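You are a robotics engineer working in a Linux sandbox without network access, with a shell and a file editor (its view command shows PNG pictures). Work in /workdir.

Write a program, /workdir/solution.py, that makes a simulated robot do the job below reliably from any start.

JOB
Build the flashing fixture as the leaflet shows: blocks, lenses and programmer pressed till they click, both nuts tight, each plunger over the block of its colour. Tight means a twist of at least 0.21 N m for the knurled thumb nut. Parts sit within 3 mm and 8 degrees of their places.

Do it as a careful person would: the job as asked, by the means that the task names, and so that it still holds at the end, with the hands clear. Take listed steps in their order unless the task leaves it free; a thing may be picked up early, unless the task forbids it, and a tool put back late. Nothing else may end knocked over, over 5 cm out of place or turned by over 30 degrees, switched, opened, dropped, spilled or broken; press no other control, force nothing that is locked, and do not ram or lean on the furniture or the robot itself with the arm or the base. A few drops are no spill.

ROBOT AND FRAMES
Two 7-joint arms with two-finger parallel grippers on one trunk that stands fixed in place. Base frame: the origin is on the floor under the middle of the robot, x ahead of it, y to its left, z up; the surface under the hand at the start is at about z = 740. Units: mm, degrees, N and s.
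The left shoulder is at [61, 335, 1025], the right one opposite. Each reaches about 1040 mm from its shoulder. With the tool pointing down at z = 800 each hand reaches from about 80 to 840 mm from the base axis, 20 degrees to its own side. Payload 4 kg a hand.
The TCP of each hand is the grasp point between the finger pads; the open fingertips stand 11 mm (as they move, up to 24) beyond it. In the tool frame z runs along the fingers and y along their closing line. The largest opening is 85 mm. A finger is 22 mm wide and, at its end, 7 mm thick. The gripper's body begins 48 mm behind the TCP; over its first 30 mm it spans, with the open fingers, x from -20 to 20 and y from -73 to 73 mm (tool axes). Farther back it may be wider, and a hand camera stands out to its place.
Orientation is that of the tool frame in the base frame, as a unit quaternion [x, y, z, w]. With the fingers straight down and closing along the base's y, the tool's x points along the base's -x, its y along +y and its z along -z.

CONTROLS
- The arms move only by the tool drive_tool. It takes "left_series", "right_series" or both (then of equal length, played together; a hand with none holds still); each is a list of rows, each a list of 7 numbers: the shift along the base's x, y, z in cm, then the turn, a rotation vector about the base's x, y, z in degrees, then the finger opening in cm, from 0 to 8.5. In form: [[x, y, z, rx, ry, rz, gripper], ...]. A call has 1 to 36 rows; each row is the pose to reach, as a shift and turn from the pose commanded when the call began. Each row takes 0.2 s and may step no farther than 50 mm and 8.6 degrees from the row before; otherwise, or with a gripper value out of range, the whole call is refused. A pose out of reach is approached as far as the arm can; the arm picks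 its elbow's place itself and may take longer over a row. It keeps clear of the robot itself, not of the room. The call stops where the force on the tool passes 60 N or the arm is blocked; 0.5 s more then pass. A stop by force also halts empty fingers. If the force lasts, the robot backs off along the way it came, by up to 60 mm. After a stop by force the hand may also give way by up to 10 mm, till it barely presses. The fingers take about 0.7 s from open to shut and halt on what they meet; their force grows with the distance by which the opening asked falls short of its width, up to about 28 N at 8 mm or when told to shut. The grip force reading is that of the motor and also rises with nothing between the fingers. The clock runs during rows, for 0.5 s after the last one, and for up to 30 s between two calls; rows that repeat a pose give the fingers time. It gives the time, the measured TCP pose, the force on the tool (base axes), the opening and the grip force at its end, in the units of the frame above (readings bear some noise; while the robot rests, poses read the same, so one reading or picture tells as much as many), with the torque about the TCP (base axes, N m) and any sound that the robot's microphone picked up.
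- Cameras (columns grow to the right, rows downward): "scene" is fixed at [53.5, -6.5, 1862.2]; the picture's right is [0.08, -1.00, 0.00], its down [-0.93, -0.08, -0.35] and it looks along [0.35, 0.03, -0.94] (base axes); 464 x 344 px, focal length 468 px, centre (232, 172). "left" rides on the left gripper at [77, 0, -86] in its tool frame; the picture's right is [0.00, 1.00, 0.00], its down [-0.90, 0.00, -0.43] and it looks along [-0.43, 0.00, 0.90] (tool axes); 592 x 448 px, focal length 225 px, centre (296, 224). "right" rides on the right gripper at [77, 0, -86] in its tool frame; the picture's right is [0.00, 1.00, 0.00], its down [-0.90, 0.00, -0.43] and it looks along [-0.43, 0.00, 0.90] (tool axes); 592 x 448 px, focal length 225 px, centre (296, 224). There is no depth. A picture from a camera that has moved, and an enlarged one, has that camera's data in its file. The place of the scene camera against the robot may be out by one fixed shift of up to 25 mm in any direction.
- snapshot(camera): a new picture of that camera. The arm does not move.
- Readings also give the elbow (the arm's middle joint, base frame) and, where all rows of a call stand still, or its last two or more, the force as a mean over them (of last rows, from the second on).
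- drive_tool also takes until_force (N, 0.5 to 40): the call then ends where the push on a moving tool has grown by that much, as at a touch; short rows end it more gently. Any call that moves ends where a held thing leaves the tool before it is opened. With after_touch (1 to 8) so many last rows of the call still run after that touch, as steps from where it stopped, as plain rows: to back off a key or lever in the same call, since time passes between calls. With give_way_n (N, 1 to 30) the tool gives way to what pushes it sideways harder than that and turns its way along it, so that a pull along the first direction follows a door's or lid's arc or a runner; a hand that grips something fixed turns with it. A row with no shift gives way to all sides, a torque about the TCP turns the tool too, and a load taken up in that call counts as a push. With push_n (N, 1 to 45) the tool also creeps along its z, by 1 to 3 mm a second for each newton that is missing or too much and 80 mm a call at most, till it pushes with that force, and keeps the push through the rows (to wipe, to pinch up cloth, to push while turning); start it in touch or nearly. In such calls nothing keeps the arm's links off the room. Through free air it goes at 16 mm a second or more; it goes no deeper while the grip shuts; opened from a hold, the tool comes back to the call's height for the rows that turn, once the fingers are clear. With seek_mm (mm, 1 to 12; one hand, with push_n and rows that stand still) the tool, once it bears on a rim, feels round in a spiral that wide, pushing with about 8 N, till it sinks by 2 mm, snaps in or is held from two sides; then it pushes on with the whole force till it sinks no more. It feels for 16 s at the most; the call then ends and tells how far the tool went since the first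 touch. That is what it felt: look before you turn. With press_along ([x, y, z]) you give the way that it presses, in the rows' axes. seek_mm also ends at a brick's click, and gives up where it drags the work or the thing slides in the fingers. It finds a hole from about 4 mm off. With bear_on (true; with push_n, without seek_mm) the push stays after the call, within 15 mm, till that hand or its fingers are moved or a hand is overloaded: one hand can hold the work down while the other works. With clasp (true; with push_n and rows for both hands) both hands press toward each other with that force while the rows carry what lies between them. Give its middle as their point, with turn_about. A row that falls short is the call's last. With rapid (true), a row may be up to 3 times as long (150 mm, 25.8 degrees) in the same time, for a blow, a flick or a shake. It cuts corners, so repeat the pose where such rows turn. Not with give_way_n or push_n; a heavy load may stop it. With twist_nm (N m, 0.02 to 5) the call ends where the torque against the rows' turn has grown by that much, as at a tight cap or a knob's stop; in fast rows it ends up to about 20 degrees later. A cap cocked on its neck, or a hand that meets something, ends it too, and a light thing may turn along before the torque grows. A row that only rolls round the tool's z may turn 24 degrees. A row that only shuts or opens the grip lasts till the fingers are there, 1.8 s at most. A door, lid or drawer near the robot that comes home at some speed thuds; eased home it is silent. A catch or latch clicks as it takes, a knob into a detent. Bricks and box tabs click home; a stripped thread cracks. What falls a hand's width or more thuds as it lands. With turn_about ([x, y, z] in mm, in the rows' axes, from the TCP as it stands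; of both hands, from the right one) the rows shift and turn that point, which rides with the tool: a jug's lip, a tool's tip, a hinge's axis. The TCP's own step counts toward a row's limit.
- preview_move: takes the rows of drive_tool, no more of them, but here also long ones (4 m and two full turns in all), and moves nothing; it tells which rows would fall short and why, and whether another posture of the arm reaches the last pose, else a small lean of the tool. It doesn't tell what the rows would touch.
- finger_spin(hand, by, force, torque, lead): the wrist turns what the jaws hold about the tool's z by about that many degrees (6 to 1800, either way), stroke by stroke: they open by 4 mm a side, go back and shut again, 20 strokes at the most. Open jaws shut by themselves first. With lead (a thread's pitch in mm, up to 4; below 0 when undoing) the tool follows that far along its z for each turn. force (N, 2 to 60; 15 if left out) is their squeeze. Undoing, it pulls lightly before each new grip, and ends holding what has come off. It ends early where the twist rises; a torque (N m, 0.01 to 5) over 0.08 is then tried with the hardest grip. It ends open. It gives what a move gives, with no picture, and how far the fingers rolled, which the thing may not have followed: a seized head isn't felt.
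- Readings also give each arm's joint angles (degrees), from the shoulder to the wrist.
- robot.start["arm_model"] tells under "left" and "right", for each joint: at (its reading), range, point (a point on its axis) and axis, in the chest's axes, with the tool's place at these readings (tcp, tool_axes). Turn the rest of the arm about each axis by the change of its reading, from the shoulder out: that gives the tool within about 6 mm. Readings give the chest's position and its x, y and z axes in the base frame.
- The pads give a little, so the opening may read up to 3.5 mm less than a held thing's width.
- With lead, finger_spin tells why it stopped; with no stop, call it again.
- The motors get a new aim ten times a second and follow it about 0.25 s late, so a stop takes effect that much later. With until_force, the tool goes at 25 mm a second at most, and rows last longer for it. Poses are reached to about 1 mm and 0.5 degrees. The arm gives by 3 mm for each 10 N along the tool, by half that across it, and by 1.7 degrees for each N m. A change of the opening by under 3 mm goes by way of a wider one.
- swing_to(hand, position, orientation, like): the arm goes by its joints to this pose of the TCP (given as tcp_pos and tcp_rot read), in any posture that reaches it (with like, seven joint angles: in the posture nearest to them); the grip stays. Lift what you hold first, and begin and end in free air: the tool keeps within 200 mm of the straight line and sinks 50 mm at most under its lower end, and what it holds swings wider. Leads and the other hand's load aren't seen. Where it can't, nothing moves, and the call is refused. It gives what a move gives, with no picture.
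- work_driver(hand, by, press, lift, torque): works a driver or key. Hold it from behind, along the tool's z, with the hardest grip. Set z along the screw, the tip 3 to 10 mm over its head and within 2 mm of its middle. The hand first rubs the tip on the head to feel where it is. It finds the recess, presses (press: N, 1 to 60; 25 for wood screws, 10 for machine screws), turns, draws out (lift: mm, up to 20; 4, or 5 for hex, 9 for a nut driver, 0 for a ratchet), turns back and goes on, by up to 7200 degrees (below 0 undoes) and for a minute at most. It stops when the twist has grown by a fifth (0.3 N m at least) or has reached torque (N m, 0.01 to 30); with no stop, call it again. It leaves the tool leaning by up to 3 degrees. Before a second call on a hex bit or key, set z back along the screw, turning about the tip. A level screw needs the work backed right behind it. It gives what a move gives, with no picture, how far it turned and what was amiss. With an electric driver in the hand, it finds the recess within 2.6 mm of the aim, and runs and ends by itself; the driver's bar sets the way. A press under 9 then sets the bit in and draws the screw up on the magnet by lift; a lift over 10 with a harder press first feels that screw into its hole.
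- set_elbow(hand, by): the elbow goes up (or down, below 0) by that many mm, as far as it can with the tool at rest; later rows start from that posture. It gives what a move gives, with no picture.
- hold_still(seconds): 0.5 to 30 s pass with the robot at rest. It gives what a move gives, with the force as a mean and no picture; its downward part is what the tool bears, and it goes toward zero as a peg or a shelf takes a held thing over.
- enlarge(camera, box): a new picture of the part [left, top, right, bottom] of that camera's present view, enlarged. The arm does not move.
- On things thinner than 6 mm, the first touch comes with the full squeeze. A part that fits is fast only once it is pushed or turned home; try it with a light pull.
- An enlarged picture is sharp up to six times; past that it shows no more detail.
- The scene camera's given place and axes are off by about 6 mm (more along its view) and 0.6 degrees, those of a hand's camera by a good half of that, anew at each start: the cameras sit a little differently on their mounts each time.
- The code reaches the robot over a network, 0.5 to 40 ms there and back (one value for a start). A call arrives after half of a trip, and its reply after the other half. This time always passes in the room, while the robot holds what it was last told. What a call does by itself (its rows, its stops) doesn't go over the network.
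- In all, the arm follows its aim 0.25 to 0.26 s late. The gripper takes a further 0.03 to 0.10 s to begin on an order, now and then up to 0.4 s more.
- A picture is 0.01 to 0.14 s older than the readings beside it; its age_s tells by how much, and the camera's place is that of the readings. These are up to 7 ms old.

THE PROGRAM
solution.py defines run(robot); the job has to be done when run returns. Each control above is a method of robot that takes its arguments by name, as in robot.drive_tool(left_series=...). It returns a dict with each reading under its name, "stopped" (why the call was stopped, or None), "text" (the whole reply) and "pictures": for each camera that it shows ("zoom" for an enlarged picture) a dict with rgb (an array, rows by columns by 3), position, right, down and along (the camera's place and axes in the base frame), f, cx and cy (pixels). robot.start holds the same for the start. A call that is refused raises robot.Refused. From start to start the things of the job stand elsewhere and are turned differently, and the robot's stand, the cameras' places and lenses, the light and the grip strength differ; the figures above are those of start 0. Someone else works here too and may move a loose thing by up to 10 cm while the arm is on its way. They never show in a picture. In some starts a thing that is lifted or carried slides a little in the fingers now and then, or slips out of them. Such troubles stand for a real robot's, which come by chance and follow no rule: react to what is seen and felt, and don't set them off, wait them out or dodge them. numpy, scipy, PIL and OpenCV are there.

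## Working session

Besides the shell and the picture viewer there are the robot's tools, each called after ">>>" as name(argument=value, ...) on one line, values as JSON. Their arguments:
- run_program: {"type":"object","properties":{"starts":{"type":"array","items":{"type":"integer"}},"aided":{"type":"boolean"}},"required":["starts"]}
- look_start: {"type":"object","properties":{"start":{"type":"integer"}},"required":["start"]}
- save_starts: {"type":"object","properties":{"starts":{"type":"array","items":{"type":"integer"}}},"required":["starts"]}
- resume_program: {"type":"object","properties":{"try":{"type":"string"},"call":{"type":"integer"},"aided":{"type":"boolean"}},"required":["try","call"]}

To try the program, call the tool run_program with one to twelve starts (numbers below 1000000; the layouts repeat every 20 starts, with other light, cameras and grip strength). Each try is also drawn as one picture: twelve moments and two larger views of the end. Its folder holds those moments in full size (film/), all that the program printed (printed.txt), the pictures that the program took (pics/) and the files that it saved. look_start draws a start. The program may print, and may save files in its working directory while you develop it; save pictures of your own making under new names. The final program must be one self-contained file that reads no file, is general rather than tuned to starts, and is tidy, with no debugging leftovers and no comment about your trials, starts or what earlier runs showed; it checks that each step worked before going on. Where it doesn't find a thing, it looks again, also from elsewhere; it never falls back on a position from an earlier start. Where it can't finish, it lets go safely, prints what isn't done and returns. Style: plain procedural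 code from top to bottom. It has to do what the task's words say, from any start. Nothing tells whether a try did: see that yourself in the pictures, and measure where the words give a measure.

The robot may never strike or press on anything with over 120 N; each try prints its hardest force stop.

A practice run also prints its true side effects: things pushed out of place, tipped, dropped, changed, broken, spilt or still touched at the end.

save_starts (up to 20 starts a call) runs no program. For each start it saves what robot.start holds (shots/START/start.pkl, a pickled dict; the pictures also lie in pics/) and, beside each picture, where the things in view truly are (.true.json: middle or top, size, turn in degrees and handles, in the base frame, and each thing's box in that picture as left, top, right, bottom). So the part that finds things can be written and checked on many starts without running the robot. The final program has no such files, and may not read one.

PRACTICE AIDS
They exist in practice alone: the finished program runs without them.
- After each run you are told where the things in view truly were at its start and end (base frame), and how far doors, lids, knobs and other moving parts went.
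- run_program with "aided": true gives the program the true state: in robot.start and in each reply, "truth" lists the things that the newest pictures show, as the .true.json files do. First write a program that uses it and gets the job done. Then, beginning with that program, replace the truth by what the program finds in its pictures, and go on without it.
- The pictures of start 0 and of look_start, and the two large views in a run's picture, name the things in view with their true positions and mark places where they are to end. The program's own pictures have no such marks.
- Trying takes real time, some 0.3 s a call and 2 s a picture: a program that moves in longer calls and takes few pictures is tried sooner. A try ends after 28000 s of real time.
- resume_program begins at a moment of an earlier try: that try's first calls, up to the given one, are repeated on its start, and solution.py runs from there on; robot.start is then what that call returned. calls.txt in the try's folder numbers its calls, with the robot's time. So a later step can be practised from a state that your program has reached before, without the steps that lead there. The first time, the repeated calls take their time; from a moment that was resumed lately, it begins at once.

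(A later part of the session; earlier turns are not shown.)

View /workdir/b.png

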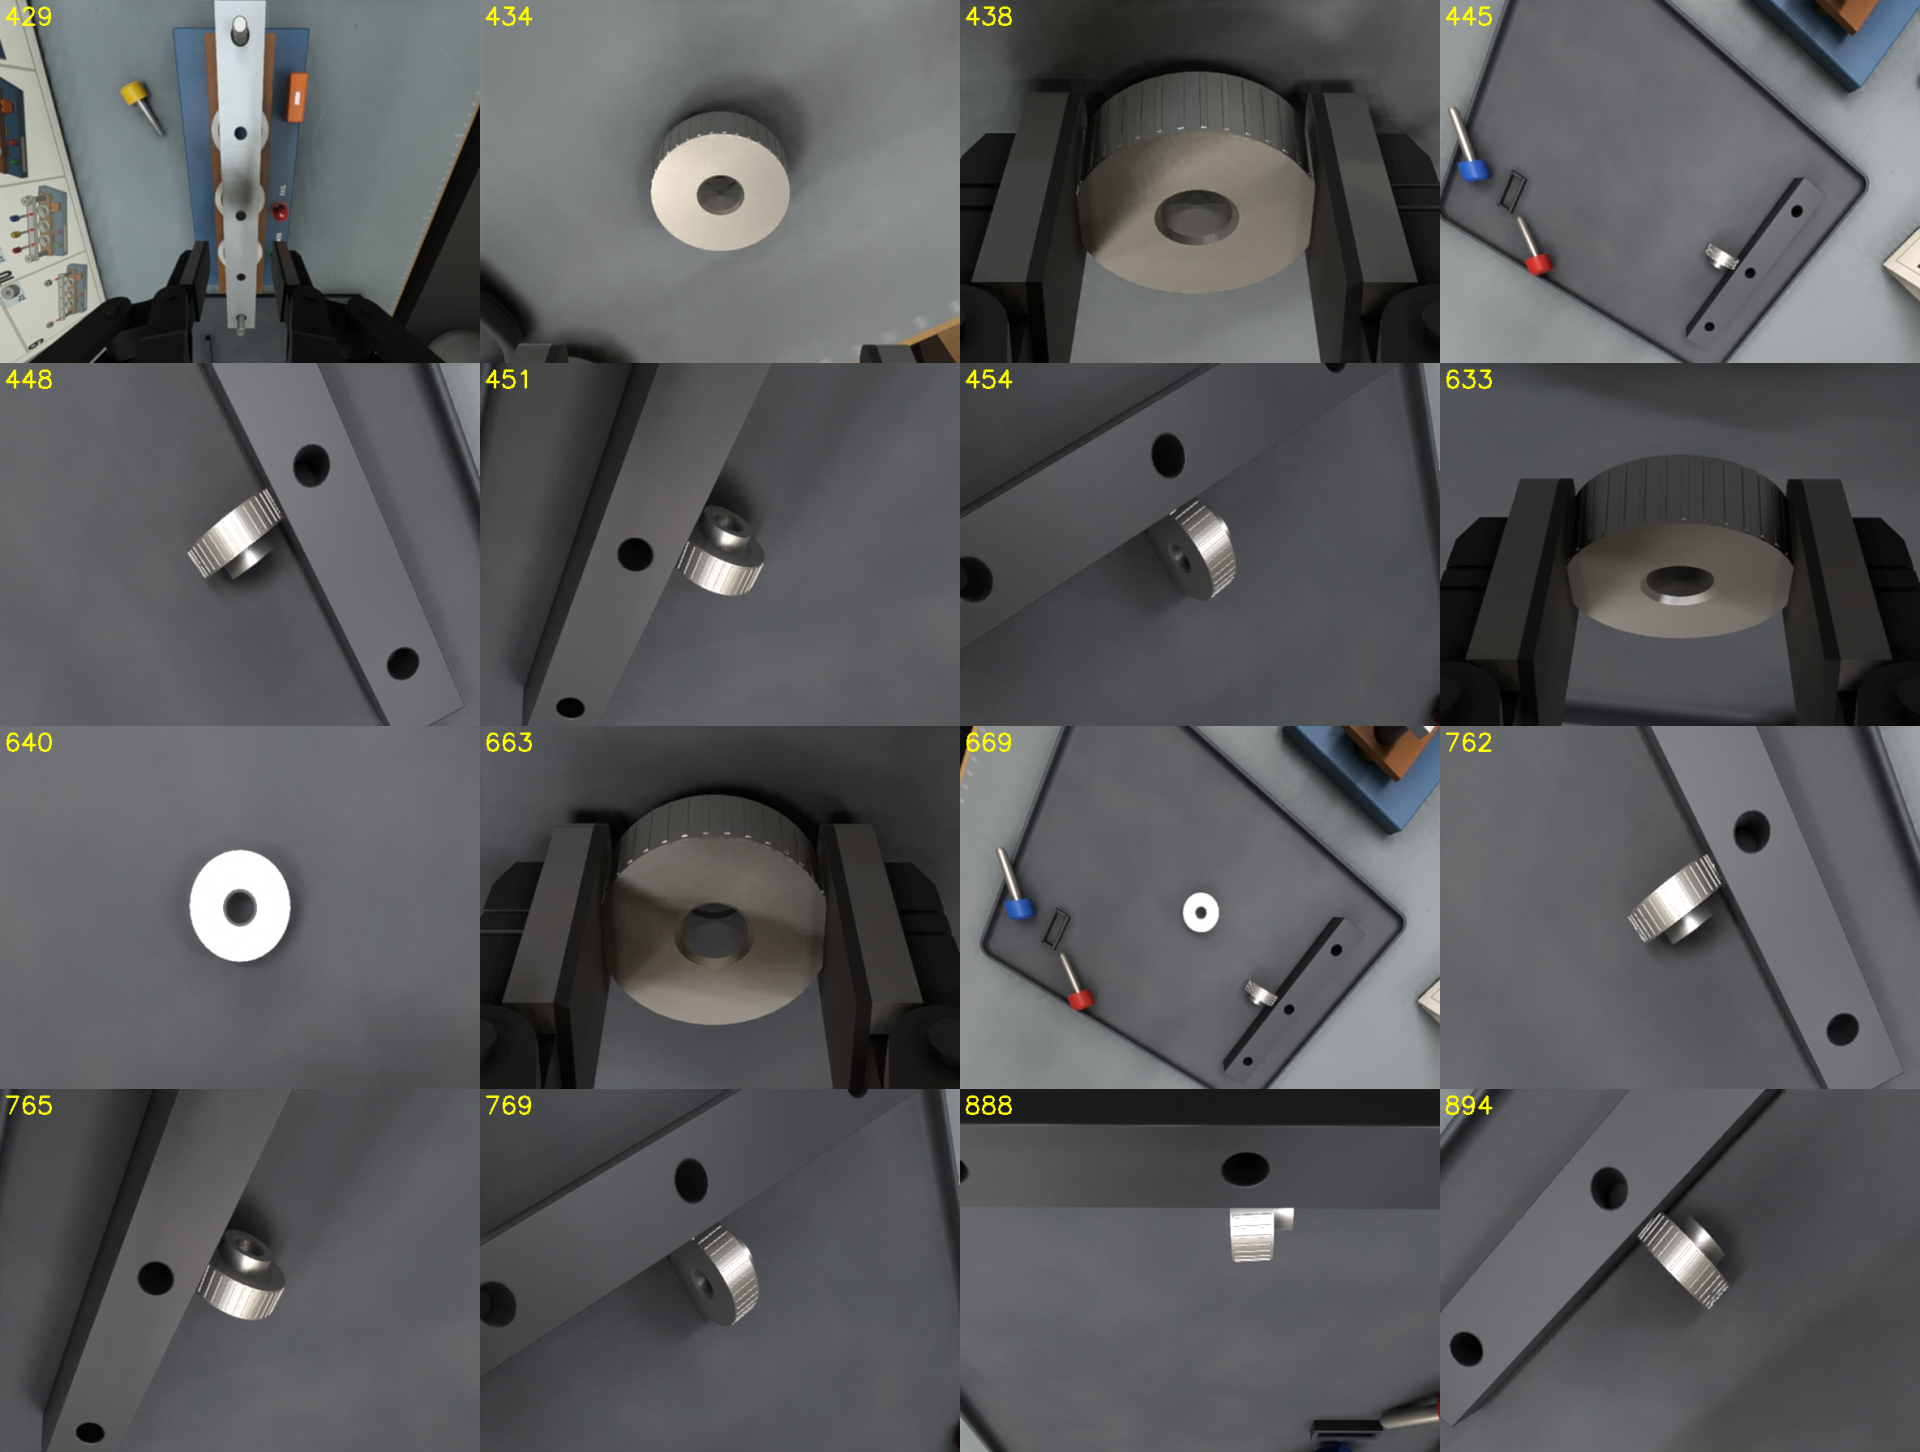

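View /workdir/b_ends.png

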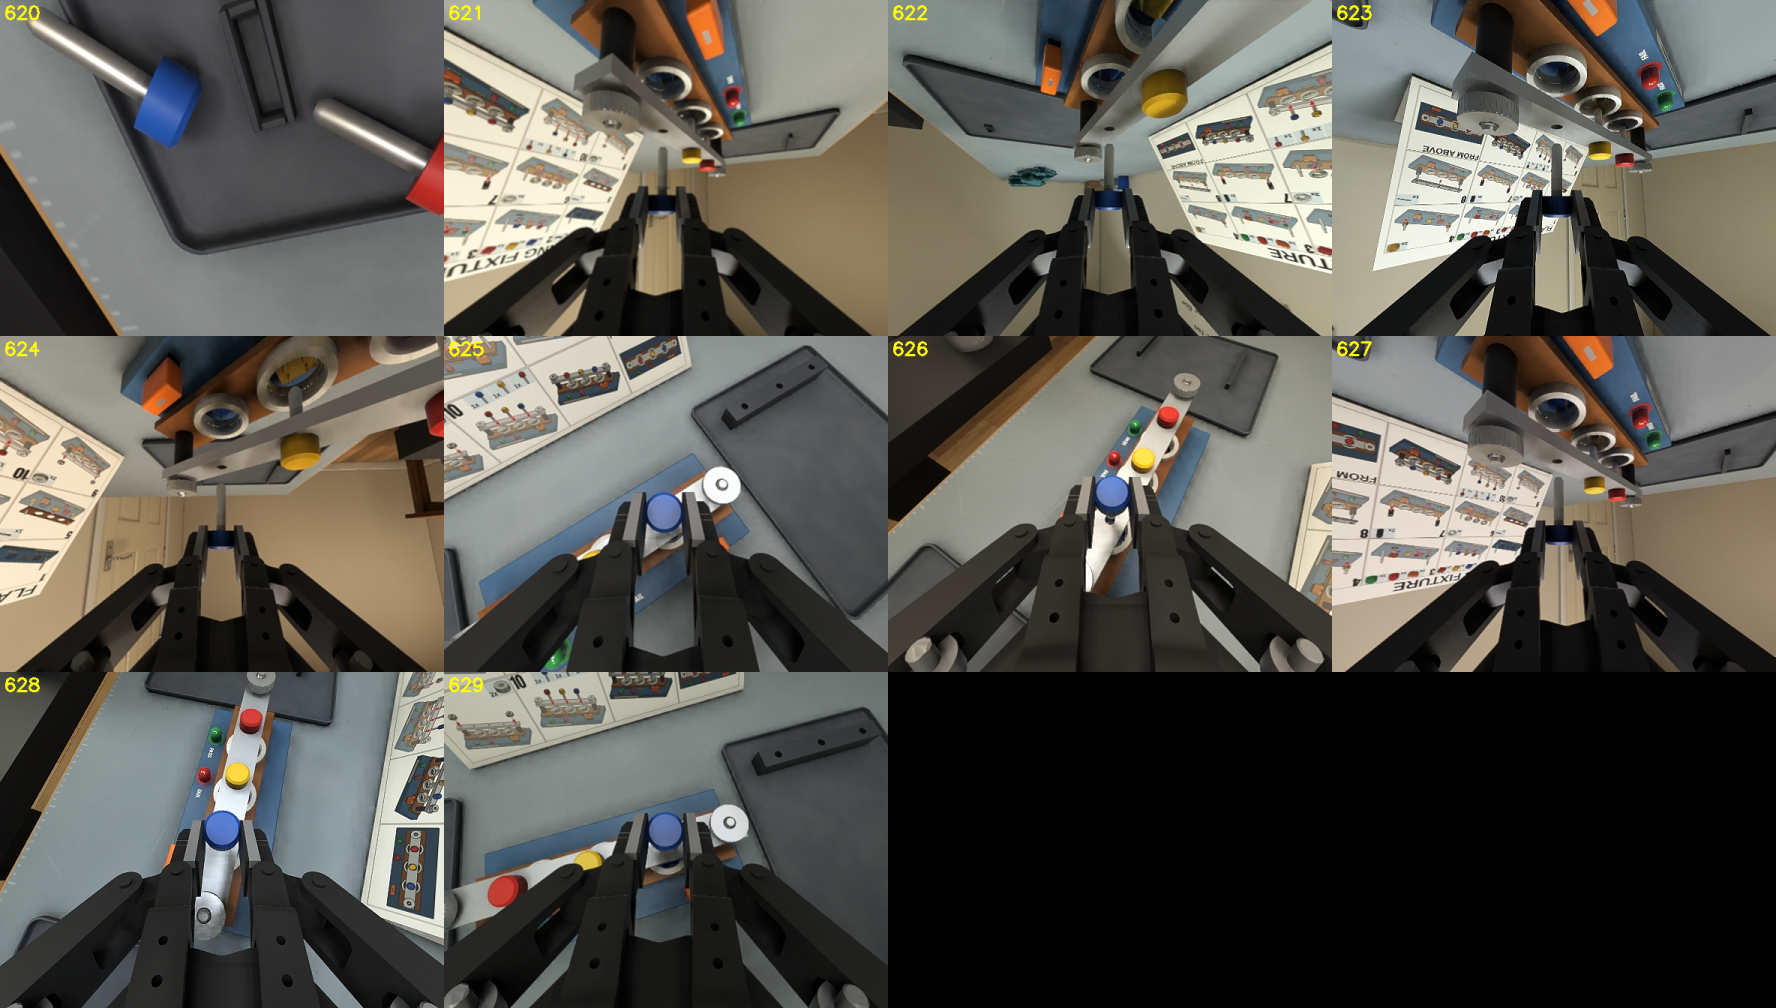

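```bash
cd /workdir; cmp solution.py runs/030_start621/solution.py && echo "identical to the version last run"; python3 -m py_compile solution.py && echo compiles; grep -nE "open\(|pickle|truth|#DEV|imread|imwrite" solution.py; grep -nE "^(import|from) " solution.py; grep -nE "^\s*#" solution.py
```

```text
identical to the version last run
compiles
5:from contextlib import suppress
7:import cv2
8:import numpy as np
9:from numpy.linalg import inv as inverse
10:from scipy.spatial import cKDTree
11:from scipy.spatial.transform import Rotation
16:# ---------------------------------------------------------------- poses and solids
145:# ---------------------------------------------------------------- the things of the job
155:# Hue and its tolerance, then the ranges of saturation and of brightness against the table's.
317:# ---------------------------------------------------------------- fitting shapes to pictures
469:# ---------------------------------------------------------------- finding things
865:# ---------------------------------------------------------------- the arms
1161:# ---------------------------------------------------------------- taking pictures
1240:# ---------------------------------------------------------------- planning how to take and set a part
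1439:# ---------------------------------------------------------------- looking for things
1606:# ---------------------------------------------------------------- taking parts
1813:# ---------------------------------------------------------------- fitting parts
2155:# ---------------------------------------------------------------- the job
```

```bash
cd /workdir && cmp solution.py dev/final_v3.py && echo "identical to final_v3" && python3 -c "import ast;ast.parse(open('solution.py').read());print('parses')" && wc -l solution.py && grep -nE "open\(|pickle|truth|imwrite|\.save\(|np\.load|json" solution.py; ls -lt --time-style=full-iso | head -12
```

```text
identical to final_v3
parses
2179 solution.py
total 7316
drwxr-xr-x   2 agent agent    4096 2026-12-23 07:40:20.971763900 +0000 __pycache__
-rw-r--r--   1 agent agent 2773037 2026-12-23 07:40:07.665450133 +0000 b.png
drwxr-xr-x   7 agent agent    4096 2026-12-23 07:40:06.141450077 +0000 dev
-rw-r--r--   1 agent agent 2061350 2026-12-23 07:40:06.120850635 +0000 b_ends.png
-rw-r--r--   1 agent agent 2498704 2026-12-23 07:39:50.189449494 +0000 a.png
drwxr-xr-x 146 agent agent    4096 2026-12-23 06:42:56.545324728 +0000 runs
-rw-r--r--   1 agent agent  102175 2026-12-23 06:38:21.485316319 +0000 solution.py
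drwxr-xr-x   2 agent agent    4096 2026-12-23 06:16:52.267122972 +0000 src
-rw-r--r--   1 agent agent       0 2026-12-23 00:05:59.580454237 +0000 log.txt
drwxr-xr-x  22 agent agent    4096 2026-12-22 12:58:54.988094617 +0000 shots
```

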